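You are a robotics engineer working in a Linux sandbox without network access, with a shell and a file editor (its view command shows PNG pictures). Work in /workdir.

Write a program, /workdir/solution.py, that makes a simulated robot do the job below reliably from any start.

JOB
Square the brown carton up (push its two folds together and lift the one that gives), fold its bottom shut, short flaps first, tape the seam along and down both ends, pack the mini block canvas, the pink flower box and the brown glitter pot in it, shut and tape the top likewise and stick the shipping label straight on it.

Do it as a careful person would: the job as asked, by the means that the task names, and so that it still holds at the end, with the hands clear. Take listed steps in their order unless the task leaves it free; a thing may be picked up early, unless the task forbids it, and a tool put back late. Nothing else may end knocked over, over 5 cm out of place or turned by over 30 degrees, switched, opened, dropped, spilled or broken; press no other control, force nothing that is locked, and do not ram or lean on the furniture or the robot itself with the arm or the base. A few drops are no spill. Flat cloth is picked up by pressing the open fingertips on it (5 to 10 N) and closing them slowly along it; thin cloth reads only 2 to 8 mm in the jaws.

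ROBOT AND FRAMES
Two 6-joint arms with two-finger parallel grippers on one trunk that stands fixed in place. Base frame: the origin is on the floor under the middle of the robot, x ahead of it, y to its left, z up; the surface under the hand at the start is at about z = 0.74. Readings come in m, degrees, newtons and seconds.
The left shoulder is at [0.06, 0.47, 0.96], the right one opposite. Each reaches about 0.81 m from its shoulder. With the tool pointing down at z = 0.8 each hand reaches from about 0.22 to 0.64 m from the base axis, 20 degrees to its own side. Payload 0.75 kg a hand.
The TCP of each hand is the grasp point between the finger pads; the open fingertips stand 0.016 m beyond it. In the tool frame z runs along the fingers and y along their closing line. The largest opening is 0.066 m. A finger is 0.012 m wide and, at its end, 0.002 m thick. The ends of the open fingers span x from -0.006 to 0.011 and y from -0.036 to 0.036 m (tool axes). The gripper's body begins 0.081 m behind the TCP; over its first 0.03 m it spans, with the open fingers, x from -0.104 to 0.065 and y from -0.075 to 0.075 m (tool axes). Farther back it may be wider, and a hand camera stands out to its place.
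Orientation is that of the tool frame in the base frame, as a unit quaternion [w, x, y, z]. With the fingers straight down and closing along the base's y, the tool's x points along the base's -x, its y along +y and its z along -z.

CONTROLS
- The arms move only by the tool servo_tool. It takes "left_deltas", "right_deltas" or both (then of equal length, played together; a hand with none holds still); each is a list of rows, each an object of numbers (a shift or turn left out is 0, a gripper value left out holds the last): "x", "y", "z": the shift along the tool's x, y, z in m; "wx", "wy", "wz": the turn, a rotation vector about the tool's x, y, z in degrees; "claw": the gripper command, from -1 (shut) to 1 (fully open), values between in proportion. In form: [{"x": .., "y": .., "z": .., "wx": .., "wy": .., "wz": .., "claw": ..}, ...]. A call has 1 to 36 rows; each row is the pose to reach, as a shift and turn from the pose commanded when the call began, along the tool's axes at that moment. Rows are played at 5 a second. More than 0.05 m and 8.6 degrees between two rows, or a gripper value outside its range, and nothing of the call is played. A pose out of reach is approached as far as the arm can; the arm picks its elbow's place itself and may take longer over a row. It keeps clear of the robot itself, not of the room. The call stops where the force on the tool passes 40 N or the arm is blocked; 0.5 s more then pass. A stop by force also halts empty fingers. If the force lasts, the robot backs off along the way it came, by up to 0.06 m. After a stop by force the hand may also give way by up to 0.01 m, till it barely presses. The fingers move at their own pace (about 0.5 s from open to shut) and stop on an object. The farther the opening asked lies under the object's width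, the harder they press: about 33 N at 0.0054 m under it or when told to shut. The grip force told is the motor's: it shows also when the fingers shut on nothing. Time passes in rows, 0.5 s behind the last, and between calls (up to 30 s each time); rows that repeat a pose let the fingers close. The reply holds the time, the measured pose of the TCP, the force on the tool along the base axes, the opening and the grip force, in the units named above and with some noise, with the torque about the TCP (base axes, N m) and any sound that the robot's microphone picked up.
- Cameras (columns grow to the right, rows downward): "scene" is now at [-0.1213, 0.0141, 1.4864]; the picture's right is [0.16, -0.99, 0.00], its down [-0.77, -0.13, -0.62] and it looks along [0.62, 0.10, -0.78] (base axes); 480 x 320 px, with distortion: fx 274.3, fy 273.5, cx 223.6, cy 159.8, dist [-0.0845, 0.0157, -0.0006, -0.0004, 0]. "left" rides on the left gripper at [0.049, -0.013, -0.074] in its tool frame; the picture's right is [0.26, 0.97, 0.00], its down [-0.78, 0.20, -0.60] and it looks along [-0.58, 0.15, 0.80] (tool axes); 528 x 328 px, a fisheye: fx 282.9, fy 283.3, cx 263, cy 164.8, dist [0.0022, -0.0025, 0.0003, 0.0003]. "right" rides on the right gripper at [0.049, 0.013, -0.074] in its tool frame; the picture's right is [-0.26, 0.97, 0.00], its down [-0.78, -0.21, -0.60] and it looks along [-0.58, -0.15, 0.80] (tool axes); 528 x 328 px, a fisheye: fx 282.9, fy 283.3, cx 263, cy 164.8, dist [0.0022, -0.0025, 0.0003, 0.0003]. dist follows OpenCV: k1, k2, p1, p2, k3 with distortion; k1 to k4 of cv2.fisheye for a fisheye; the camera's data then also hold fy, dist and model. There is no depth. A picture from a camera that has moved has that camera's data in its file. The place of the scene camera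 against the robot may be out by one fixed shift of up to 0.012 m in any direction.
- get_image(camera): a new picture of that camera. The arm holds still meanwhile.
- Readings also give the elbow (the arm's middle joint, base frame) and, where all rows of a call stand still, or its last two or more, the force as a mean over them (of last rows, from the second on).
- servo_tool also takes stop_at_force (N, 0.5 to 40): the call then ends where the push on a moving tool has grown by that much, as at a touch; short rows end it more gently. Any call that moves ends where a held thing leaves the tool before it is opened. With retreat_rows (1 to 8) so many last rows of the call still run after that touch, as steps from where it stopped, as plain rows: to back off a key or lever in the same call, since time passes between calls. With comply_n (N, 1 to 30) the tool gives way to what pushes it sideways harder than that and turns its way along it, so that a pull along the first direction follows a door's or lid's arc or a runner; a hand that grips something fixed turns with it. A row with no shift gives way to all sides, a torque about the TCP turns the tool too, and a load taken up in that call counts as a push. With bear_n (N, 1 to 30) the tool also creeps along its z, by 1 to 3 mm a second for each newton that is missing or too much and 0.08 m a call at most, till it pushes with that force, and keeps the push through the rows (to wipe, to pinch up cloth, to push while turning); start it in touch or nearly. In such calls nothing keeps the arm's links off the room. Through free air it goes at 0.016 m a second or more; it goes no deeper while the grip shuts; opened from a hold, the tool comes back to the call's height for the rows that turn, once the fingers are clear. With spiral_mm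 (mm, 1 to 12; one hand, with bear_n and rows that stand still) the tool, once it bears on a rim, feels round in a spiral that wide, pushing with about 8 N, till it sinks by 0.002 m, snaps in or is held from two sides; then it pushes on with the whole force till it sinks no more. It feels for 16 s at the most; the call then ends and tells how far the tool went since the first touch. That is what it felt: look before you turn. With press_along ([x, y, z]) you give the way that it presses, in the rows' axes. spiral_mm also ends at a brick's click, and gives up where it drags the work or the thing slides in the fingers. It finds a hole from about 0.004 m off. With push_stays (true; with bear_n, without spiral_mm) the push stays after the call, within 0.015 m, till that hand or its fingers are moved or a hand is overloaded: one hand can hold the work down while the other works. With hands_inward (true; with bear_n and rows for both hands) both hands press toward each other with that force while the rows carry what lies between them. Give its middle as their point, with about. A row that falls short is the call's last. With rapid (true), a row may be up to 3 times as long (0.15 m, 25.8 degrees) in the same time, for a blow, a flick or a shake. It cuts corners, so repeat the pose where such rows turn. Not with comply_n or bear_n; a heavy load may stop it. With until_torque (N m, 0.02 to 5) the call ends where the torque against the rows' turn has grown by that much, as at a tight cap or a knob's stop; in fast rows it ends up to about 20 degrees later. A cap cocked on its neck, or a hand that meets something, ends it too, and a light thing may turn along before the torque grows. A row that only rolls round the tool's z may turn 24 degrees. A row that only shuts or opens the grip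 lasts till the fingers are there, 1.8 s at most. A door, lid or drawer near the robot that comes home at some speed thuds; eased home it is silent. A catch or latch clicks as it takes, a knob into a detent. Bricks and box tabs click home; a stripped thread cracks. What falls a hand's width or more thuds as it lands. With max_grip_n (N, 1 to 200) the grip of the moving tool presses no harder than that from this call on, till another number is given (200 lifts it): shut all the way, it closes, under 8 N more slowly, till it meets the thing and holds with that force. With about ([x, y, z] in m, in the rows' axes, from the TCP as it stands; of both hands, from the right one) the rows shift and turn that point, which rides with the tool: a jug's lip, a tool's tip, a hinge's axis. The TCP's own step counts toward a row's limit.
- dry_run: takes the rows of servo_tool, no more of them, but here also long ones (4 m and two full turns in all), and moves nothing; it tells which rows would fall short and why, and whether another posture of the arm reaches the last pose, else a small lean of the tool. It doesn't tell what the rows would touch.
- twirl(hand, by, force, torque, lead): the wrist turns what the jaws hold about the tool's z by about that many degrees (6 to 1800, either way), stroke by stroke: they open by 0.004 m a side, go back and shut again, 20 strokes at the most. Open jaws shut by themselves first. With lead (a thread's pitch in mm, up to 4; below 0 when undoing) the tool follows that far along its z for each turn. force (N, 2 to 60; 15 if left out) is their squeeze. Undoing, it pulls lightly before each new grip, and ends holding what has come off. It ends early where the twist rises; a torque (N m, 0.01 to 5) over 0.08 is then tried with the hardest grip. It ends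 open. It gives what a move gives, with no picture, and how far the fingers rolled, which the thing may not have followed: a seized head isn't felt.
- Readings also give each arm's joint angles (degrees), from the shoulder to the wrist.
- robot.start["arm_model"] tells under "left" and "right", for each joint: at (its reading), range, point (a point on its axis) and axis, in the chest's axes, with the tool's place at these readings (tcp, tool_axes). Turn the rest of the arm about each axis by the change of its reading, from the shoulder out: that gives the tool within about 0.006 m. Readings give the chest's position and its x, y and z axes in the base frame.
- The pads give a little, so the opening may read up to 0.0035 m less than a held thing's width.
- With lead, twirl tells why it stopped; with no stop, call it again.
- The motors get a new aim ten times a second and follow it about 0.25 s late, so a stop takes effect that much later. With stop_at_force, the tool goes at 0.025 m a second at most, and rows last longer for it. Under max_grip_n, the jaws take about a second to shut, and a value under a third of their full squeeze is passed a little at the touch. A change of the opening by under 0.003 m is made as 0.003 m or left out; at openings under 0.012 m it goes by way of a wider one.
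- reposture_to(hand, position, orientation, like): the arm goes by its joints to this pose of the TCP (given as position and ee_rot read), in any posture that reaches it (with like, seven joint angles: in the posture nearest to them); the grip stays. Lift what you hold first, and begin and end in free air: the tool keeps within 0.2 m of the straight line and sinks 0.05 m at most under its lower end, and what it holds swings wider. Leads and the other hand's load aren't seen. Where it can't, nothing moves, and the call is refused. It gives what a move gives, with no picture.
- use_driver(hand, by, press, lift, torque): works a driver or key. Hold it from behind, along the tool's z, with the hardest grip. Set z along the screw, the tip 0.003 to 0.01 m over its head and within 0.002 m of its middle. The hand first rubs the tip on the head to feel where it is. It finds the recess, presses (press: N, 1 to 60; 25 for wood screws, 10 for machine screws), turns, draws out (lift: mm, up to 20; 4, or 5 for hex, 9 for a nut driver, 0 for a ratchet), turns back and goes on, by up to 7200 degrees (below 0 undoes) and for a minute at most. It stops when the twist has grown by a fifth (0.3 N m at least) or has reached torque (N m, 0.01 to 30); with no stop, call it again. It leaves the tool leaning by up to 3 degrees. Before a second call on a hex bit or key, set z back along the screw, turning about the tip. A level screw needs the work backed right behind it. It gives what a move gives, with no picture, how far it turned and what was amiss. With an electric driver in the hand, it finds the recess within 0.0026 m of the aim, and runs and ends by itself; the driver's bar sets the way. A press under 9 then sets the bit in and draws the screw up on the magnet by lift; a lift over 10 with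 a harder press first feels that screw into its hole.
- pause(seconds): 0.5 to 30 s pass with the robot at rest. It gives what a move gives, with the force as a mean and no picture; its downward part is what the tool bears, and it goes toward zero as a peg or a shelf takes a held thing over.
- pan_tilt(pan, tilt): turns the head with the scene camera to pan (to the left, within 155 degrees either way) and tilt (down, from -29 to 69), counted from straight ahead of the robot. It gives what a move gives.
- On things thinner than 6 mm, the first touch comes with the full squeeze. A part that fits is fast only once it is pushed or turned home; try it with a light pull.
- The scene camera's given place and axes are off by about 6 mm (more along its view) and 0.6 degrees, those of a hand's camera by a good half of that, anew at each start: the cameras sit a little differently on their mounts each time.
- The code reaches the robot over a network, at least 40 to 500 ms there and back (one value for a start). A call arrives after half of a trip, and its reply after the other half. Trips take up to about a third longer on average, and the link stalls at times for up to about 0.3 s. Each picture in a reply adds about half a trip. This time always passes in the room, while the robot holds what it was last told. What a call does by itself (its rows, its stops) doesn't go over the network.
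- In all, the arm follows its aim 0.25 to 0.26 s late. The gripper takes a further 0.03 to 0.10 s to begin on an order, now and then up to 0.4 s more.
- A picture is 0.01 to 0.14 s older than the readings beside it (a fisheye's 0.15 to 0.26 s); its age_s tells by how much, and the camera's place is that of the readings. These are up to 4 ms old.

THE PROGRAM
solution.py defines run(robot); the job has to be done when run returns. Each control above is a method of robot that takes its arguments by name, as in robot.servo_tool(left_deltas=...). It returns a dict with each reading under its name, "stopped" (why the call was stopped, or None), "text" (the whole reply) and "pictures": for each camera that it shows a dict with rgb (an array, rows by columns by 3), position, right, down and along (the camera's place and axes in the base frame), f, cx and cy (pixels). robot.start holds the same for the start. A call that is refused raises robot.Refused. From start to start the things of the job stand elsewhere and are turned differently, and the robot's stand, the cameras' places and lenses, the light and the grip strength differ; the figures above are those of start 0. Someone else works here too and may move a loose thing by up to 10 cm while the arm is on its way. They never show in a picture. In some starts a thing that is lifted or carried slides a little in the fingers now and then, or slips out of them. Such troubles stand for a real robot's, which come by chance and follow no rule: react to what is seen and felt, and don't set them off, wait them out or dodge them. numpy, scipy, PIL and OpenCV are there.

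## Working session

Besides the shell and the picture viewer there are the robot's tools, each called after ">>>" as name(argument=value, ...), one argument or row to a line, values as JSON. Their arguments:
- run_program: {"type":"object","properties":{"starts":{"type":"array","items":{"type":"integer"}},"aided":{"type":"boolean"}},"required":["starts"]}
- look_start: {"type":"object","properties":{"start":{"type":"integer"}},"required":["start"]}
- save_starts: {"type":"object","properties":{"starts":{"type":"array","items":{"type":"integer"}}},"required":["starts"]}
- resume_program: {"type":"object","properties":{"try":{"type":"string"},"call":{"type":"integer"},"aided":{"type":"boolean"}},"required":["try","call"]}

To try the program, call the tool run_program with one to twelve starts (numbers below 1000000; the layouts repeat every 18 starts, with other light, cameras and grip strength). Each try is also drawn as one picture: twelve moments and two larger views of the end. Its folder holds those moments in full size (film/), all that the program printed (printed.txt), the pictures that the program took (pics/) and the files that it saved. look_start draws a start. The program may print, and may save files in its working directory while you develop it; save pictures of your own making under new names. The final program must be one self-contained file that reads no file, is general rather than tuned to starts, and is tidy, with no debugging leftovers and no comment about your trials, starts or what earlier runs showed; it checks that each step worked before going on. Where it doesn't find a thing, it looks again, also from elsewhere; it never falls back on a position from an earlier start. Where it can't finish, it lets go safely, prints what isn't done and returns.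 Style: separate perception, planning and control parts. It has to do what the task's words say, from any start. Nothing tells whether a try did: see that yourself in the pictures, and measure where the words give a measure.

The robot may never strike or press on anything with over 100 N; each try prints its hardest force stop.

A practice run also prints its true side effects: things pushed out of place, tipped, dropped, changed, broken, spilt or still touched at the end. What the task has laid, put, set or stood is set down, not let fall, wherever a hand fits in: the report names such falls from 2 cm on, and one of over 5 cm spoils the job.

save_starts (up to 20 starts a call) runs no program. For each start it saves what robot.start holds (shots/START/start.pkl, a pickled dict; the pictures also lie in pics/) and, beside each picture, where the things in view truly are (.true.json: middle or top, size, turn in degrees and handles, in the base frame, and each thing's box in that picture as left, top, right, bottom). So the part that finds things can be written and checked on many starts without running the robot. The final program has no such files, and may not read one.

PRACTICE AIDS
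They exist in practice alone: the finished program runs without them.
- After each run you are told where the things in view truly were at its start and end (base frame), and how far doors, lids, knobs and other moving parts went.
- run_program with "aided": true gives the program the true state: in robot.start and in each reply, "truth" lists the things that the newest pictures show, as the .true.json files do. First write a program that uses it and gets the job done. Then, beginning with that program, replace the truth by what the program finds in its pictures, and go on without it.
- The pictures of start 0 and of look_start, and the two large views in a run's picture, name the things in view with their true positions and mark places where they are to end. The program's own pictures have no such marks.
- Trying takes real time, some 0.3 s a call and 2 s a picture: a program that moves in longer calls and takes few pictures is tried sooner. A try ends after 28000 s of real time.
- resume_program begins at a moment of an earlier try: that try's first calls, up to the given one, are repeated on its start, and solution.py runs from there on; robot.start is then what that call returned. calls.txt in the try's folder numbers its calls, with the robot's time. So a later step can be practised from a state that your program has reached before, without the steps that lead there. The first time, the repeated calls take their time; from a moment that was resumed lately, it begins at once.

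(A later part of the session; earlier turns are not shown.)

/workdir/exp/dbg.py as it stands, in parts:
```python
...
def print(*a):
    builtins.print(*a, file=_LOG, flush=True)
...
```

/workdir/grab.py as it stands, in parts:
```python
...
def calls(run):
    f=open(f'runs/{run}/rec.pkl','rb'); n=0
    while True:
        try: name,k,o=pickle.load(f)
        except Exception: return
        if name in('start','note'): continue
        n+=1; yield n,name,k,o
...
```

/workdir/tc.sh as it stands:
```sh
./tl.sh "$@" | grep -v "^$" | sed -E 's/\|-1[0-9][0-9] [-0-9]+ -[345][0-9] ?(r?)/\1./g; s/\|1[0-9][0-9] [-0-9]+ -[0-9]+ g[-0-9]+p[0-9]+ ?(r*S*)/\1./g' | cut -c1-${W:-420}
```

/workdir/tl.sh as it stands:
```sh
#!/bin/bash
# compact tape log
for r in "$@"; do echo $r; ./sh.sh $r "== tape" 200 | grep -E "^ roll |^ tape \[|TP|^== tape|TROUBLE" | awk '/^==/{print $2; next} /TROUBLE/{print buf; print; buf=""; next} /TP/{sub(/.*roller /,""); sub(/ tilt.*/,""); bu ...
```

```bash
cd /workdir; W=1300 ./tc.sh 140_start218 2>&1 | head -40; grep -n "TROUBLE\|STOP\|gun" runs/140_start218/log.txt | cut -c1-200 | tail -60
```

```text
140_start218
tape
|-84 2 38|n5 d4[-74 20 38].r..r.|-111 -7 -27|-109 -7 -16 r[-123 14 -11]|-54 -11 10 rr|n-3 d7[-51 11 12]|26 -12 10 rrr|n-3 d7[30 11 12]|91 -12 10 rr|n-4 d7[97 8 11]|144 -11 9 g0p-0 r.[131 12 -24].k5 r.k5.k7 r.k7.k7 r.k7|n-2 d3[131 10 -53].k7.k7 [131 15 -23].k6.k6.k6.k6.k6.k6|n-1 d0[131 14 -50].k6.k6 [130 17 -20].k6.k6.k7.k6.k7.k7|n-2 d-3[131 17 -49].k7.k7 [131 20 -21].k7.k7.k7.k7.k7.k7|n-0 d-6[131 22 -51].k7.k7.k7 S[131 17 -43]|-120 1 61 
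 [70 66 66 66 65 64 64 64 63 62 63][80 75 69 44 43 42 40 37 38 0 0 0][86 87 66 61 58 61 60 60 57 0 1 3]
tape2
|-88 2 39 
TROUBLE n=568 t=1279 the tape gun has slipped in the hand
|-87 2 39 
TROUBLE n=620 t=1383 the tape gun has slipped in the hand
|-86 -0 37 
TROUBLE n=672 t=1487 the tape gun has slipped in the hand
TROUBLE n=715 t=1579 the tape gun is nowhere to be seen
6:   see n=50 pe gun [ 0.538 -0.427] 2 s0.75 err[-1. -1.  0.] -1
12:   see n=51 pe gun [ 0.538 -0.427] 2 s0.75 err[-1. -1.  0.] -1
48:   !! call 142 STOP stopped in row 7 (right hand): the held thing left the tool; the commanded pose is now the measured one
49:   !! call 144 STOP stopped in row 4 (right hand): the held thing left the tool; the commanded pose is now the measured one
52:   !! call 152 STOP stopped in row 7 (right hand): the held thing left the tool; the commanded pose is now the measured one
69:   see n=200 pe gun [ 0.538 -0.427] 2 s0.73
70:   see n=202 pe gun* [ 0.537 -0.427] 2 s0.65 err[-2. -1.  0.] -1
71:   gun slip [-2. -0.  0.] 0 true lean 0 [ 0.  1. -1.]
74:   gun slip [ 2.  0. -0.] 0 true lean 4 [-3. -3. -6.]
92:   gun slip [ 8. -0.  3.] 7 true lean 6 [-1. -1. -5.]
145:   gun slip [-1.  0.  3.] 0 true lean 4 [ 1.  1. -6.]
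146:   see n=299 pe gun [ 0.541 -0.502] -1 s0.70 err[-2. -2.  0.] -1
220:   !! call 493 STOP stopped in row 7 (right hand): the held thing left the tool; the commanded pose is now the measured one
221:   !! call 495 STOP stopped in row 2 (right hand): the held thing left the tool; the commanded pose is now the measured one
224:   !! call 503 STOP stopped in row 7 (right hand): the held thing left the tool; the commanded pose is now the measured one
225:   !! call 505 STOP stopped in row 4 (right hand): the held thing left the tool; the commanded pose is now the measured one
242:   see n=551 pe gun [ 0.542 -0.502] -1 s0.71
243:   see n=553 pe gun* [ 0.54  -0.501] -1 s0.64 err[-3. -1.  0.] -1
244:   gun slip [-3.  0.  0.] 0 true lean 1 [-1.  2. -1.]
246:   !! call 562 STOP stopped in row 5 (right hand): the held thing left the tool; the commanded pose is now the measured one
248:   gun slip [ 0. 30.  0.] 0 true lean 89 [  0. 132. 373.]
249:TROUBLE n=568 t=1279 the tape gun has slipped in the hand
250:   see n=575 pe gun [ 0.548 -0.496] 9 s0.71 err[-1. -2.  0.] 0
251:   see n=576 pe gun [ 0.548 -0.496] 9 s0.72 err[-1. -2.  0.] 0
252:   see n=578 pe gun* [ 0.545 -0.495] 9 s0.68 err[-4. -1.  0.] 0
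253:   gun slip [-0.  0.  1.] 0 true lean 2 [ 2.  0. -2.]
254:   gun slip [-1.  0.  0.] 0 true lean 1 [ 1.  1. -2.]
255:   see n=594 pe gun [ 0.537 -0.428] 2 s0.75 err[-1. -1.  0.] -1
261:   see n=603 pe gun [ 0.537 -0.428] 3 s0.75 err[-1. -1.  0.] -0
262:   see n=605 pe gun* [ 0.536 -0.428] 3 s0.65 err[-2. -1.  0.] 0
263:   gun slip [ 0. -0.  0.] 0 true lean 1 [ 1.  1. -1.]
265:   !! call 614 STOP stopped in row 4 (right hand): the held thing left the tool; the commanded pose is now the measured one
267:   gun slip [ 0. 30.  0.] 0 true lean 87 [-10.  86. 358.]
268:TROUBLE n=620 t=1383 the tape gun has slipped in the hand
269:   see n=627 pe gun [ 0.507 -0.457] 3 s0.76 err[-2. -1.  0.] -0
270:   see n=628 pe gun [ 0.507 -0.457] 3 s0.76 err[-2. -1.  0.] -0
271:   see n=630 pe gun* [ 0.507 -0.457] 3 s0.66 err[-2. -1.  0.] 0
272:   gun slip [-0. -0.  0.] 0 true lean 1 [ 2.  2. -2.]
273:   gun slip [ 1. -0.  0.] 0 true lean 1 [ 2.  1. -0.]
274:   see n=646 pe gun [ 0.535 -0.426] 1 s0.75 err[-2. -1.  0.] -1
280:   see n=655 pe gun [ 0.535 -0.426] 1 s0.75 err[-2. -1.  0.] -1
281:   see n=657 pe gun* [ 0.534 -0.425] 3 s0.64 err[-3. -0.  0.] 1
282:   gun slip [-2.  0.  0.] 0 true lean 1 [ 0.  1. -1.]
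284:   !! call 666 STOP stopped in row 7 (right hand): the held thing left the tool; the commanded pose is now the measured one
286:   gun slip [ 0. 30.  0.] 0 None
287:TROUBLE n=672 t=1487 the tape gun has slipped in the hand
288:   see n=679 pe gun [ 0.548 -0.565] 65 s-0.11 MISS
289:   see n=680 pe gun [ 0.498 -0.707] 65 s0.12 MISS
290:   see n=682 pe gun* [ 0.698 -0.323] -50 s0.13 MISS
291:   see n=685 pe gun* [ 0.69  -0.341] -60 s0.13 MISS
292:   see n=688 pe gun* [ 0.54  -0.687] -79 s0.15 MISS
293:   see n=691 pe gun* [ 0.718 -0.279] -3 s0.14 MISS
299:   see n=701 pe gun [ 0.626 -0.285] -63 s-0.08 MISS
300:   see n=703 pe gun [ 0.5   -0.699] 65 s0.11 MISS
301:   see n=705 pe gun* [ 0.698 -0.323] -50 s0.13 MISS
302:   see n=708 pe gun* [ 0.69  -0.341] -60 s0.13 MISS
303:   see n=711 pe gun* [ 0.682 -0.229] 7 s0.15 MISS
304:   see n=714 pe gun* [ 0.718 -0.277] -3 s0.14 MISS
305:TROUBLE n=715 t=1579 the tape gun is nowhere to be seen
308:GAVE UP the tape gun is nowhere to be seen
```

```bash
cd /workdir && W=1100 ./tc.sh 140_start68 140_start212 140_start202 2>&1 | head -40
```

```text
140_start68
tape
|-83 -0 37|n5 d3[-76 9 35].r...|-104 -7 -27 r|-104 -8 -15 r[-122 7 -16]|-61 -10 12 rr|n-2 d8[-72 4 11]|21 -12 13 rrr|n-6 d6[21 -4 11]|88 -8 13 rr|n-2 d7[87 -3 10]|145 -11 9 g3p-3 r.[130 -1 -42].k3 r.k5.k4.k4.k4.k6 [130 -6 -68]|n-2 d3[130 -6 -68].k6.k6 r[129 -1 -30].k5.k5.k7 r.k8.k8.k8 [130 -2 -69].k8.k8 S[132 -8 -65]|-119 2 60 
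 [67 63 63 62 62 62 61 61 62 60 62][68 61 36 33 33 31 31 31 25 0 0 -1][80 84 85 66 64 64 63 64 54 -1 -1 0]
tape2
|-84 0 37|n0 d1[-77 2 38].r..r.|-105 -6 -29|-106 -8 -16 r[-122 4 -14]|-58 -8 11|-85 -2 35|n3 d4[-86 18 36][-153 5 -50].r...|-104 -16 -28 r|-105 -17 -17 r[-121 9 -15]|-57 -17 10 r|n-12 d6[-66 7 12]|23 -17 13 S[20 11 13]|n-13 d4[20 10 13]|90 -14 13|n-33 d-8[88 14 13]|128 0 16 g11p-3.[129 26 -6].|92 2 -12 g9p6k9|n-3 d-5[104 25 7]|137 -3 3 g9p0.[130 22 -19]..k8.k8.k9.k9.k9|n-5 d-5[132 21 -39].k9.k9 [131 22 -12].k9.k9.k9.k9.k10.k10|n-5 d-5[131 21 -39].k10.k10 [132 21 -16].k9.k10.k10.k10.k10.k10|n-5 d-5[131 22 -39].k10.k10.k10.k10|-119 1 61 
 [53 0 -1 0 -1 -1 -1 -1 -1 -1 0][24 24 2 1 0 0 1 1 29 30 28 26][85 79 76 52 48 45 41 40 37 34 34 33]
TROUBLE n=673 t=1319 the tape is not all on
|-84 1 36|n2 d3[-76 3 36].r...|-100 -5 -28 r|-100 -6 -17 r[-119 8 -16]|-61 -8 11 rr|n-7 d2[-68 1 11]|22 -7 12 rrr|n-7 d-1[20 -1 11]|87 -3 12 rr|n-4 d-1[86 5 11]|143 -3 8 g2p-3 rr.[132 1 -38]..r...S.r[131 -2 -68]|n-9 d-12[130 -2 -67].S.r[130 12 -36]..r..S.r[131 14 -62]..S.[131 7 -62]|-120 2 59 
 [64 64 64 62 62 62 61 62 61 61 63][67 65 40 38 35 35 33 32 32 28 28 26][82 85 83 55 49 46 41 39 38 35 33 33]
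140_start212
tape
|-83 3 39|n10 d9[-72 22 37].r..r.|-113 -11 -26|-112 -13 -16 r[-121 11 -12]|-58 -16 11 rr|n-8 d7[-55 7 12]|26 -10 11 rrr|n0 d11[27 13 12]|92 -15 11 rr|n-3 d11[95 6 12]|144 -16 9 g3p-0 rr.[130 6 -26]r..r...r.|n-5 d5[130 5 -48]..[130 15 -19]......|n1 d4[130 13 -49]..[130 15 -19]..k0...k0.k0|n1 d3[131 14 -48].k0.k0 [131 18 -20].k0.k0.k0.k0.k0.k0|n2 d3[130 17 -46].k0.k0.k0.k0 S[131 17 -37]|-117 2 62 
 [70 64 64 63 63 63 63 61 61 62 61][77 74 71 42 35 38 37 35 36 2 0 3][94 95 97 77 78 81 81 81 29 -1 1 0]
tape2
|-85 0 36|n4 d3[-72 6 37].r..r.|-112 -8 -29|-110 -9 -17 r[-123 4 -12]|-56 -10 10 rr|n-3 d6[-56 3 12]|26 -10 10 rrr|n-4 d6[29 4 12]|91 -9 10 rr|n-6 d6[95 5 11]|143 -10 8 g5p-1 rr.[130 9 -14].k1.k2.k3.k3.k3 r.k3|n-6 d-2[130 9 -40].k3.k3 [130 19 -8].k3.k3.k3.k3.k3.k3|n-4 d-8[130 17 -40].k3.k3 [130 26 -8].k3.k3.k3.k3.k4.k3|n3 d-7[131 23 -39].k3.k3 [131 24 -10].k3.k3.k3.k3.k4.k4|n2 d-6[131 22 -41].k4.k4.k4.k4 S[132 22 -30]|-117 1 58 
 [65 63 63 62 62 62 62 62 61 61 63][66 64 44 41 42 24 2 -1 30 28 27 28][94 94 77 61 57 50 47 45 41 38 36 35]
TROUBLE n=724 t=1480 the tape is not all on
|-83 3 39|n7 d6[-72 9 41].r...|-109 -7 -27 r|-106 -8 -14 r[-121 3 -13]|-60 -12 12 rr|n-7 d5[-60 -0 11]|23 -8 13 rr|n-4 d5[24 3 11]|87 -8 12 rr|n-3 d4[88 5 11]|143 -8 9 g3p-1 rr.[131 0 -23].k1.k2.k3 r.k3.k4.k4 r|n-7 d-5[130 1 -50].k4.k4 r[130 10 -18].k3.k3.k4 r.k4.k4.k4 r.k4.k4.k4 r, S[132 9 -42]|-118 4 62 r, S[-103 5 65]
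 [64 64 64 64 63 61 63 61 61 61 62][64 64 51 39 39 36 37 32 35 31 28 26][97 92 91 61 57 52 47 45 42 37 36 36]
140_start202
tape
|-83 2 38|n9 d6[-80 11 34].r...|-105 -9 -28 r|-104 -11 -15 [-120 -3 -20]|-55 -14 9 rr|n-8 d6[-84 -11 10]|23 -9 13 rrr|n1 d11[11 -4 11]|91 -13 12 rr|n-1 d13[82 -8 11]|143 -17 9 g2p-7 rS.r[134 -14 -55]......[134 -18 -76]|n-46 d1[134 -18 -76].r.[132 -4 -39]..r....[132 -5 -72]S.[134 -10 -73]|-121 2 60 
 [71 64 65 64 65 62 63 62 63 66 64][27 26 5 48 46 45 40 41 41 36 0 -3][86 79 54 52 51 50 53 51 2 -1 0 0]
TROUBLE n=309 t=584 the tape is not all on
|-85 2 38|n10 d7[-82 10 34]..r...|-103 -9 -27 r|-103 -11 -14 [-119 -3 -18]|-55 -14 9 r|n-9 d6[-85 -12 10]|22 -9 13 rrr|n-0 d9[11 -6 11]|91 -12 11 rr|n-1 d12[79 -8 11]|143 -15 9 g2p-7 rr.[133 -16 -52]......k0 [133 -21 -74]|n-46 d0[133 -21 -74].k0.k0 r[132 -8 -35]..r....[133 -12 -75]S.[134 -11 -74]|-121 3 62 
 [68 65 62 64 66 62 62 62 67 63 65][78 75 58 48 46 44 40 41 37 18 -1 -2][83 79 53 52 50 51 51 51 12 0 0 -1]
tape2
|-84 -1 34|n4 d2[-80 3 32].r...r.|-101 -8 -17 r[-122 0 -19]|-55 -9 7 rr|n-9 d1[-81 -7 10]|24 -6 11 rrr|n-4 d1[11 -4 11]|92 -5 9 rr|n-5 d-0[79 -5 10]|144 -2 9 g1p-6 rr.[132 -3 -26]....r..|n-13 d-12[131 -5 -57].r.[132 8 -29]....r..S.r, Sr[132 4 -56]|-119 2 59 S[-118 -5 52]
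 [64 64 65 62 64 62 62 64 61 60 63][69 61 44 37 38 32 31 29 29 23 23 20][73 73 50 49 48 48 46 45 43 37 37 35]
```

```bash
cd /workdir && cat calls.py; cat join.sh; ./join.sh 140 >/dev/null 2>&1; python3 calls.py 140_start218 553 568 right 2>&1 | cut -c1-230; sed -n '553,568p' runs/140_start218/calls.txt | cut -c1-260
```

```text
import pickle,sys,numpy as np
f=open(f'runs/{sys.argv[1]}/rec.pkl','rb'); n=0; a,b=int(sys.argv[2]),int(sys.argv[3]); hs=sys.argv[4:] or ['left','right']
while True:
    try: name,k,o=pickle.load(f)
    except EOFError: break
    if name in('start','note'): continue
    n+=1
    if a<=n<=b and name!='get_image': print(n,o['time'],*[f"{h[0]} {np.round(np.array(o[h+'_position'])*1000).astype(int).tolist()} F{np.round(o[h+'_ft_force']).astype(int).tolist()} q{np.round(np.delete(o[h+'_joint angles'],2)).astype(int).tolist()} g{o[h+'_finger_gap']*1000:.0f}".replace(', ',' ') for h in hs],(o['stopped'] or '')[:22],*[l for l in o['text'].splitlines() if l.startswith('heard')])
#!/bin/bash
# join.sh RUNNUMBER: joins the parts of the records into rec.pkl
for d in runs/$1_*; do cat $d/rec.[0-9][0-9] > $d/rec.pkl; done
554 1251.7 r [504 -516 805] F[-8 2 4] q[-8 21 125 -73 -4 68] g53 
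555 1254.5 r [507 -513 762] F[-4 0 5] q[-7 29 124 -26 -10 21] g53 
556 1255.6 r [507 -513 762] F[-4 0 5] q[-7 29 124 -26 -10 21] g53 
557 1257.8 r [507 -514 762] F[-8 0 4] q[-8 29 124 -26 -10 20] g22 
558 1259.8 r [507 -513 796] F[11 -3 -14] q[-8 23 125 -52 -6 47] g22 
562 1264.6 r [528 -483 863] F[0 1 0] q[-1 15 123 -62 2 32] g0 stopped in row 5 (righ
563 1266.2 r [528 -483 863] F[0 0 0] q[-1 15 123 -62 2 31] g0 
564 1272.4 r [493 -353 1080] F[3 0 -5] q[20 -11 112 -22 30 -110] g0 
565 1276.0 r [436 -305 1104] F[0 3 4] q[33 -20 120 -43 30 -152] g0 
566 1278.6 r [413 -249 1076] F[0 -1 3] q[46 -15 121 -59 37 -129] g0 
553 1249.5 s get_image
554 1251.7 s servo_tool
555 1254.5 s servo_tool
556 1255.6 s servo_tool
557 1257.8 s servo_tool
558 1259.8 s servo_tool
559 1260.2 s get_image
560 1261.0 s get_image
561 1261.7 s get_image
562 1264.6 s servo_tool
563 1266.2 s servo_tool
564 1272.4 s servo_tool
565 1276.0 s servo_tool
566 1278.6 s servo_tool
567 1279.1 s get_image
568 1279.8 s get_image
```

```bash
cd /workdir && sed -n 440,482p src/job.py; cat src/bot.py | sed -n 60,198p
```

```text
            raise Trouble("the long flaps do not go down")
        self.note(CARTON, self.carton.folded("long", 90, 90))

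    def carry_gun(self, slip):
        """Takes note of how the gun has slipped in the right hand, or with None that it has left it."""
        self.slip = slip
        if slip is None:
            self.bot.bear("right")
            self.planner.load["right"] = np.zeros((0, 3))
        else:
            held = Gun.held(*slip)
            self.bot.bear("right", Gun.WEIGHT, held.at(Gun.CENTRE), held.at(Gun.ROLLER))
            self.planner.load["right"] = np.vstack([block.points(0.03) for block in held.blocks()])
            self.planner.things.pop(GUN, None)

    def look_at_gun(self):
        """Looks how the gun lies in the hand."""
        self.carry_gun(gun_slip(self.shot("scene"), self.bot.where("right"), self.slip))

    def has_gun(self, shot):
        """Whether the gun lies in the hand so that it can be worked with."""
        return self.slip[1] < 8 and seated(shot, self.bot.where("right"))

    def take_gun(self):
        for _ in range(5):
            old = self.find(GUN, turn=60)
            self.approach(taking_gun(old))
            gun = self.spot(GUN, self.shot("right"), 0.035, 12)
            if gun and moved(old, gun) < 0.02:
                self.gun_home = self.gun_home or gun
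                gun = gun.nudged(gun.R[:, 0] * ((old.p - gun.p) @ gun.R[:, 0] / 2 + 0.003))
                self.follow(taking_gun(gun)[1:])
                self.bot.shift("right", Z * np.clip((self.bot.now["right_ft_force"][2] - 8) / 2500, 0, 0.003))
                self.bot.grip("right", 0.0, 4)
                self.carry_gun(np.zeros(3))
                stopped = self.bot.shift("right", Z * 0.035, step=0.012, hold=1)
                self.look_at_gun()
                if not stopped and self.slip[0] < 0.009 and self.has_gun(self.shot("right")):
                    return
                self.lay_gun(gun)
            self.park("right")
        raise Trouble("the right hand gets no hold of the tape gun")

        _, _, points, axes = arm.chain(q)
        load = np.r_[np.cross(axes, points[3] - points)[:3] @ self.now[hand + "_ft_force"],
                     axes[3:] @ self.now[hand + "_ft_torque"]]
        self.command[hand] = q - self.GIVE * load - self.SAG * arm.weight(q)
        self.goal[hand], self.slide[hand], self.push[hand] = q, np.zeros(6), ZERO

    def mind_wrist(self, hand):
        """With its wrist straight the arm may have rolled its forearm otherwise than planned; the way goes on from there."""
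        if abs(self.readings(hand)[3] - self.goal[hand][3]) > 15:
            self.goal[hand] = self.readings(hand)

    def commands(self, hand, rows):
        """For each row: the joint command, its goal, the way that the joints slide and the push."""
        arm, last, slide, out = self.arms[hand], self.goal[hand], self.slide[hand], []
        held, centre, contact = self.burden[hand]
        for q, _, push in rows:
            q = q - arm.offset
            p, R, points, axes = arm.chain(q)
            effort = np.cross(axes, p + R @ contact - points) @ push
            effort *= self.LEAD / max(self.LEAD, np.abs(self.GIVE * effort).max())
            effort += np.cross(axes, p + R @ centre - points) @ Z * held
            weight = arm.weight(q)
            slide, last = np.clip(slide + (q - last) / 0.2, -1, 1), q
            friction = slide * (self.FRICTION + self.LOADED_FRICTION * abs(weight))
            out.append((q - self.SAG * weight + self.GIVE * effort + friction, q, slide, push))
        return out

    def call(self, name, **arguments):
        try:
            reply = getattr(self.robot, name)(**arguments)
        except self.robot.Refused as refusal:
            raise Trouble(f"the robot refused {name}: {refusal}") from refusal
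        self.heard += "".join(line for line in reply["text"].splitlines() if line.startswith("heard"))
        self.now.update(reply)

    def picture(self, camera):
        self.call("get_image", camera=camera)
        return View(self.now["pictures"][camera], self.readings(camera) if camera in HANDS else None)

    @staticmethod
    def delta(origin, pose, gap):
        values = np.r_[origin[1].T @ (pose[0] - origin[0]), np.degrees(rotvec(origin[1].T @ pose[1]))]
        row = dict(zip(("x", "y", "z", "wx", "wy", "wz"), map(float, values)))
        return row if gap is None else dict(row, claw=float(np.clip(2 * gap / OPEN - 1, -1, 1)))

    def play(self, rows, despite=("", 0), **options):
        """rows: for each hand a list of (true joint angles, gap, push). Returns why it stopped, or None."""
        commands = {hand: self.commands(hand, r) for hand, r in rows.items()}
        poses = {hand: [self.plain[hand].fk(c[0]) for c in commands[hand]] for hand in rows}
        total, i, escapes = max(map(len, rows.values())), 0, 0
        while i < total:
            origin = {hand: self.plain[hand].fk(self.command[hand]) for hand in rows}
            deltas, served, j = {hand: [] for hand in rows}, [], i
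            while j < total and len(served) < 30:
                if j > i and any(angle_between(origin[hand][1], poses[hand][j][1]) > 115 for hand in rows):
                    break
                legs = {hand: (poses[hand][j - 1] if j > i else origin[hand], poses[hand][j]) for hand in rows}
                n = max(pieces(a, b, 0.049, 8.4) for a, b in legs.values())
                for hand, (a, b) in legs.items():
                    deltas[hand] += [self.delta(origin[hand], between(a, b, (k + 1) / n), rows[hand][j][1]) for k in range(n)]
                served += [j] * n
                j += 1
            self.call("servo_tool", **{hand + "_deltas": d for hand, d in deltas.items()}, **options)
            why = self.now["stopped"] or ("a row fell short" if "out of reach" in self.now["text"] else None)
            if why:
                self.restart(rows)
                escape = re.search(rf"row (\d+).*({despite[0]})", why)
                if not escape or escapes == despite[1]:
                    return why
                i, escapes = min(served[int(escape[1]) - 1] + 1, total - 1), escapes + 1
                continue
            for hand in rows:
                self.command[hand], self.goal[hand], self.slide[hand], self.push[hand] = commands[hand][j - 1]
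            i = j
        return None

    def restart(self, moving):
        """A stop makes both arms go slack; one that was only pressing on something presses again."""
        pressing = {hand: [(self.posture(hand), None, self.push[hand])] * 3 for hand in HANDS
                    if hand not in moving and self.push[hand].any()}
        for hand in HANDS if self.now["stopped"] else moving:
            self.resync(hand)
        if pressing:
            self.play(pressing)

    def move(self, step=0.027, turn=6.0, hold=0, despite=("", 0), **ways):
        """ways: for each hand a pose or a list of poses, joined by straight lines; the hands keep in step."""
        ways = {hand: [self.aim(hand)] + (way if isinstance(way, list) else [way]) for hand, way in ways.items()}
        rows = {hand: [] for hand in ways}
        last = {hand: self.posture(hand) for hand in ways}
        for k in range(1, max(map(len, ways.values()))):
            n = max(max(pieces(w[k - 1], w[k], step, turn), math.ceil(np.linalg.norm(w[k].push - w[k - 1].push) / 3))
                    for w in ways.values())
            t, dt = 0.0, 1 / n
            while t < 1 - 1e-6:
                u = min(t + dt, 1.0)
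                q = {hand: self.arms[hand].ik(*between(w[k - 1], w[k], u), last[hand]) for hand, w in ways.items()}
                if max(np.abs(q[hand] - last[hand]).max() for hand in ways) > 10 and dt > 0.1 / n:
                    dt /= 2
                    continue
                for hand, w in ways.items():
                    if self.arms[hand].margin(q[hand]) < min(-2, self.arms[hand].margin(last[hand]) - 0.1):
                        raise Trouble(f"the {hand} hand does not reach {np.round(w[k].p, 2)}")
                    rows[hand].append((q[hand], w[k].gap, w[k - 1].push * (1 - u) + w[k].push * u))
                last, t, dt = q, u, min(2 * dt, 1 / n)
        return self.play({hand: r + r[-1:] * hold for hand, r in rows.items()}, despite)

    def shift(self, hand, *offsets, **pace):
        return self.move(**{hand: [shifted(self.aim(hand), by) for by in offsets]}, **pace)

    def grip(self, hand, gap, rows=3, force=200):
        return self.play({hand: [(self.posture(hand), gap, self.push[hand])] * rows}, STRAINING, max_grip_n=force)

    def travel(self, hand, stops, gap, pace=1.0, hold=2):
        """Goes by the joints through the given postures."""
        stops = [self.posture(hand)] + list(stops)
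        rows = []
        for start, end in zip(stops, stops[1:]):
            line = joint_line(start, end)
            poses = [self.arms[hand].fk(q) for q in line]
            cost = [max(0.01, np.linalg.norm(b[0] - a[0]) / 0.04, np.abs(dq).max() / 8, angle_between(a[1], b[1]) / 7.5)
                    for a, b, dq in zip(poses, poses[1:], np.diff(line, axis=0))]
            spent = np.r_[0, np.cumsum(cost)] / pace
            for mark in np.linspace(0, spent[-1], math.ceil(spent[-1]) + 1)[1:]:
                rows.append((vec(*(np.interp(mark, spent, angles) for angles in line.T)), gap, ZERO))
        why = self.play({hand: rows + rows[-1:] * hold})
        miss = self.readings(hand) - self.goal[hand]
        if not why and np.abs(miss).max() < 3:  # in free air a miss shows that the command is not quite the one reckoned
            self.command[hand] = self.command[hand] + 0.3 * miss
        return why

    def swing_to(self, hand, q):
        """Has the robot itself take the arm to a posture, for where rows cannot lead it."""
        read = q - self.arms[hand].offset
        p, R = self.plain[hand].fk(read)
        x, y, z, w = Rotation.from_matrix(R).as_quat()
        self.call("reposture_to", hand=hand, position=p.tolist(), orientation=[w, x, y, z],
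                  like=np.insert(read, 2, 0).tolist())
        self.resync(hand)
```

```bash
cd /workdir && cat grab.py | head -30; python3 calls.py 140_start218 606 616 right | cut -c1-200;  python3 calls.py 140_start218 658 668 right | cut -c1-200; python3 calls.py 140_start218 203 216 right | cut -c1-200
```

```text
"""grab.py scale cols x0 y0 x1 y1 RUN:n[,n..] ... -> v/a.png from the pictures in rec.pkl"""
import pickle,sys,numpy as np,cv2
def calls(run):
    f=open(f'runs/{run}/rec.pkl','rb'); n=0
    while True:
        try: name,k,o=pickle.load(f)
        except Exception: return
        if name in('start','note'): continue
        n+=1; yield n,name,k,o
if __name__=='__main__':
    sc,cols=float(sys.argv[1]),int(sys.argv[2]); x0,y0,x1,y1=map(int,sys.argv[3:7]); ims=[]
    for a in sys.argv[7:]:
        run,ns=a.split(':'); want=[range(int(v.split('-')[0]),int(v.split('-')[-1])+1) for v in ns.split(',')]
        for n,name,k,o in calls(run):
            if name=='get_image' and any(n in w for w in want):
                im=np.array(o['pictures'][k['camera']]['rgb'])
                im=cv2.resize(im[y0:y1,x0:x1] if k['camera']=='scene' else im,(int((x1-x0)*sc),int((y1-y0)*sc)),interpolation=cv2.INTER_CUBIC)
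                ims.append(cv2.putText(im.copy(),f'{run[:3]}/{run[9:]} {n}',(2,12),0,.4,(255,255,0),1))
    ims+=[ims[0]*0]*(-len(ims)%cols)
    cv2.imwrite('v/a.png',np.vstack([np.hstack(ims[i:i+cols]) for i in range(0,len(ims),cols)])[...,::-1])
606 1359.1 r [500 -444 805] F[-8 1 4] q[3 21 126 -1 -2 2] g53 
607 1361.2 r [501 -444 762] F[-8 -2 9] q[3 29 126 0 -10 2] g53 
608 1362.4 r [501 -444 762] F[-9 0 5] q[3 29 126 0 -9 1] g53 
609 1364.4 r [502 -444 762] F[-2 2 5] q[3 29 126 -1 -9 2] g22 
610 1366.3 r [503 -444 797] F[10 2 -15] q[3 23 126 -2 -4 2] g22 
614 1370.8 r [463 -444 915] F[1 0 2] q[4 -2 131 1 14 -3] g0 stopped in row 4 (righ
615 1372.3 r [463 -444 915] F[1 0 1] q[4 -2 131 0 14 -3] g0 
616 1376.3 r [472 -353 1046] F[2 0 -6] q[19 -12 118 -14 27 -88] g0 
658 1462.6 r [500 -441 806] F[-8 1 4] q[4 20 126 28 -2 -25] g53 
659 1464.8 r [500 -441 762] F[-8 0 8] q[4 28 126 3 -10 -1] g53 
660 1465.9 r [500 -441 762] F[-7 -1 5] q[4 28 126 3 -10 -1] g53 
661 1467.9 r [500 -442 762] F[-6 0 5] q[4 28 126 4 -10 -2] g22 
662 1469.7 r [503 -441 797] F[10 2 -14] q[4 22 126 8 -4 -6] g22 
666 1475.0 r [504 -423 976] F[1 0 0] q[7 -2 117 -5 26 -13] g0 stopped in row 7 (righ heard: thud, thud
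667 1476.6 r [504 -423 976] F[1 0 -1] q[7 -2 117 -5 26 -13] g0 
668 1480.6 r [479 -344 1087] F[2 0 -5] q[22 -13 112 -20 34 -98] g0 
203 454.6 r [501 -443 805] F[-7 1 3] q[4 21 126 24 -2 -22] g53 
204 457.1 r [504 -442 762] F[-8 0 10] q[4 29 125 3 -9 -1] g53 
205 458.2 r [504 -443 762] F[-2 0 1] q[4 29 125 4 -10 -2] g53 
206 460.2 r [504 -442 762] F[-4 1 0] q[4 29 125 2 -10 -1] g22 
207 462.1 r [505 -444 798] F[10 1 -15] q[4 22 126 9 -4 -8] g22 
211 468.6 r [545 -373 1136] F[4 0 -10] q[22 -6 113 83 -28 25] g22 
212 471.8 r [440 -305 1175] F[4 2 -9] q[32 -21 107 153 -40 10] g22 
213 474.4 r [412 -247 1154] F[1 -1 0] q[45 -18 109 137 -44 31] g22 
```

```bash
cd /workdir && python3 grab.py 2 3 200 60 440 240 140_start218:559-561,567,611-613,663-665,671,208-209
```

```text
(no output)
```

View /workdir/v/a.png

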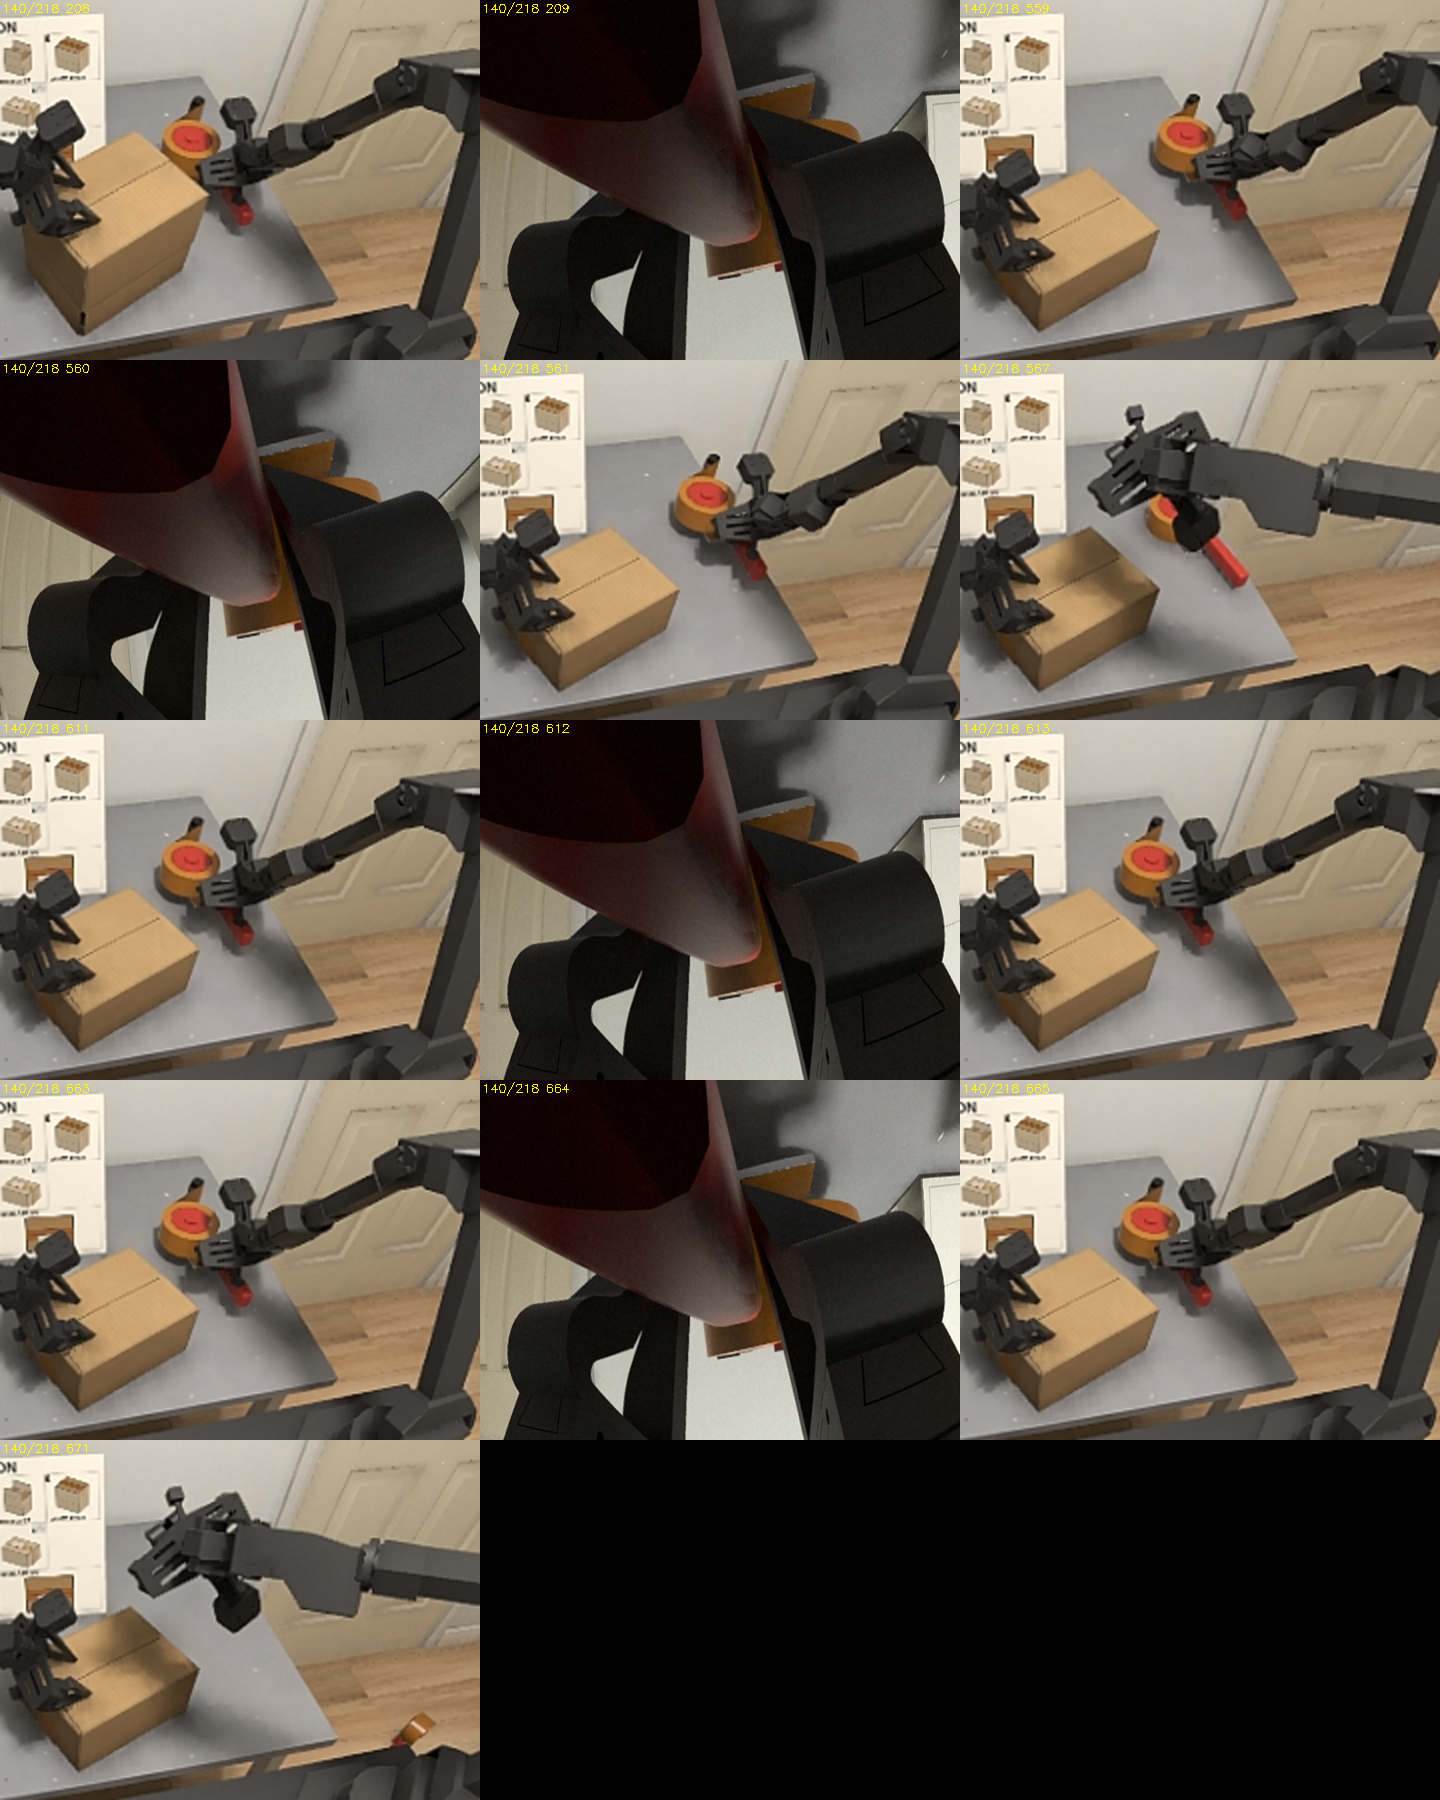

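```bash
cd /workdir && cat > t_gs.py <<'EOF'
import sys,numpy as np
from grab import calls
run=sys.argv[1]; want=set()
for v in sys.argv[2].split(','): want|=set(range(int(v.split('-')[0]),int(v.split('-')[-1])+1))
for n,name,k,o in calls(run):
    if n in want: print(n,name,k,o['time'],o['right_finger_gap'],o['right_finger_force'],o['right_ft_torque'],(o['stopped'] or '')[:200])
EOF
python3 t_gs.py 140_start218 206-207,210-212,557-558,561-563,582-588,609-610,614,661-662,666; grep -l "gun slip.*true lean \(8\|9\)[0-9]\|gun slip.*None" runs/1[0-4]*/log.txt | head -30
```

```text
206 servo_tool {'max_grip_n': 200} 460.2 0.0218 29.8 [-0.08, -0.22, -0.12] 
207 servo_tool {} 462.1 0.0218 29.8 [-0.16, -0.02, 0.03] 
runs/132_start78/log.txt
runs/138_start212/log.txt
runs/140_start218/log.txtTraceback (most recent call last):
  File "/workdir/t_gs.py", line 6, in <module>
    if n in want: print(n,name,k,o['time'],o['right_finger_gap'],o['right_finger_force'],o['right_ft_torque'],(o['stopped'] or '')[:200])
                                 ~^^^^^^^^
KeyError: 'time'
```

```bash
cd /workdir && sed -i 's/if n in want:/if n in want and name!="get_image":/' t_gs.py && python3 t_gs.py 140_start218 210-212,557-558,561-563,582-590,609-610,614,661-662,666; for r in 132_start78 138_start212; do grep -n "gun slip\|TROUBLE\|left the tool" runs/$r/log.txt | cut -c1-110 | tail -14; done; grep -c "gun slip" runs/1[23]*/log.txt | awk -F: '$2>0' | wc -l
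```

```text
211 servo_tool {} 468.6 0.0218 30.1 [0.19, 0.19, 0.25] 
212 servo_tool {} 471.8 0.0218 29.9 [0.2, -0.19, 0.08] 
557 servo_tool {'max_grip_n': 200} 1257.8 0.0218 30.1 [0.01, -0.39, -0.03] 
558 servo_tool {} 1259.8 0.0218 30.4 [0.09, 0.03, 0.04] 
562 servo_tool {} 1264.6 0.0 20.8 [-0.24, 0.12, -0.13] stopped in row 5 (right hand): the held thing left the tool; the commanded pose is now the measured one
563 servo_tool {} 1266.2 0.0 21.6 [-0.25, 0.12, -0.1] 
582 servo_tool {'max_grip_n': 200} 1312.6 0.0218 29.5 [0.16, -0.05, 0.23] 
583 servo_tool {} 1314.3 0.0218 30.3 [0.09, 0.2, 0.19] 
586 servo_tool {} 1321.6 0.0218 29.3 [-0.06, 0.38, 0.1] 
588 servo_tool {} 1323.7 0.0218 29.5 [-0.28, 0.05, -0.05] 
589 servo_tool {} 1325.8 0.0218 29.9 [-0.03, 0.54, -0.05] 
590 servo_tool {} 1327.8 0.0218 29.9 [0.09, 0.48, -0.01] 
609 servo_tool {'max_grip_n': 200} 1364.4 0.0218 30.2 [-0.15, 0.31, -0.17] 
610 servo_tool {} 1366.3 0.0218 29.8 [-0.1, -0.02, -0.05] 
614 servo_tool {} 1370.8 0.0 23.2 [-0.11, 0.31, 0.0] stopped in row 4 (right hand): the held thing left the tool; the commanded pose is now the measured one
661 servo_tool {'max_grip_n': 200} 1467.9 0.0218 30.1 [0.08, -0.02, 0.06] 
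662 servo_tool {} 1469.7 0.0218 29.4 [-0.17, -0.02, 0.08] 
666 servo_tool {} 1475.0 0.0 23.6 [-0.06, -0.07, 0.04] stopped in row 7 (right hand): the held thing left the tool; the commanded pose is now the measured one
192:   !! call 472 STOP stopped in row 7 (right hand): the held thing left the tool; the commanded pose is now
195:   !! call 481 STOP stopped in row 7 (right hand): the held thing left the tool; the commanded pose is now
196:   !! call 483 STOP stopped in row 4 (right hand): the held thing left the tool; the commanded pose is now
197:   !! call 484 STOP stopped in row 4 (right hand): the held thing left the tool; the commanded pose is now
216:   gun slip [-6.  0.  0.] 0 true lean 3 [-9. -5. -4.]
218:   !! call 541 STOP stopped in row 7 (right hand): the held thing left the tool; the commanded pose is now
220:   gun slip [32. 30.  0.] 0 true lean 93 [-88. 123. 361.]
221:TROUBLE n=547 t=1058 the tape gun has slipped in the hand
225:   gun slip [-4.  0.  1.] 0 true lean 2 [-9. -3. -2.]
226:   gun slip [-5.  1.  0.] 0 true lean 2 [-7. -5. -2.]
235:   gun slip [-3.  0.  0.] 0 true lean 2 [-6. -5. -2.]
238:   gun slip [-0. -0.  1.] 0 true lean 1 [0. 1. 1.]
256:   gun slip [-3.  0.  3.] 0 true lean 3 [ 2.  5. -3.]
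286:   gun slip [12. -0.  1.] 0 true lean -1 [  2. -11.   1.]
70:   !! call 190 STOP stopped in row 3 (right hand): the held thing left the tool; the commanded pose is now 
73:   !! call 198 STOP stopped in row 7 (right hand): the held thing left the tool; the commanded pose is now 
74:   !! call 200 STOP stopped in row 3 (right hand): the held thing left the tool; the commanded pose is now 
93:   gun slip [-4.  0.  2.] 0 true lean 4 [-8.  1. -4.]
95:   !! call 257 STOP stopped in row 11 (right hand): the held thing left the tool; the commanded pose is now
97:   gun slip [16. 30.  2.] 0 None
98:TROUBLE n=262 t=530 the tape gun has slipped in the hand
116:TROUBLE n=305 t=620 the tape gun is nowhere to be seen
128:TROUBLE n=328 t=663 the tape gun is nowhere to be seen
140:TROUBLE n=351 t=707 the tape gun is nowhere to be seen
53
```

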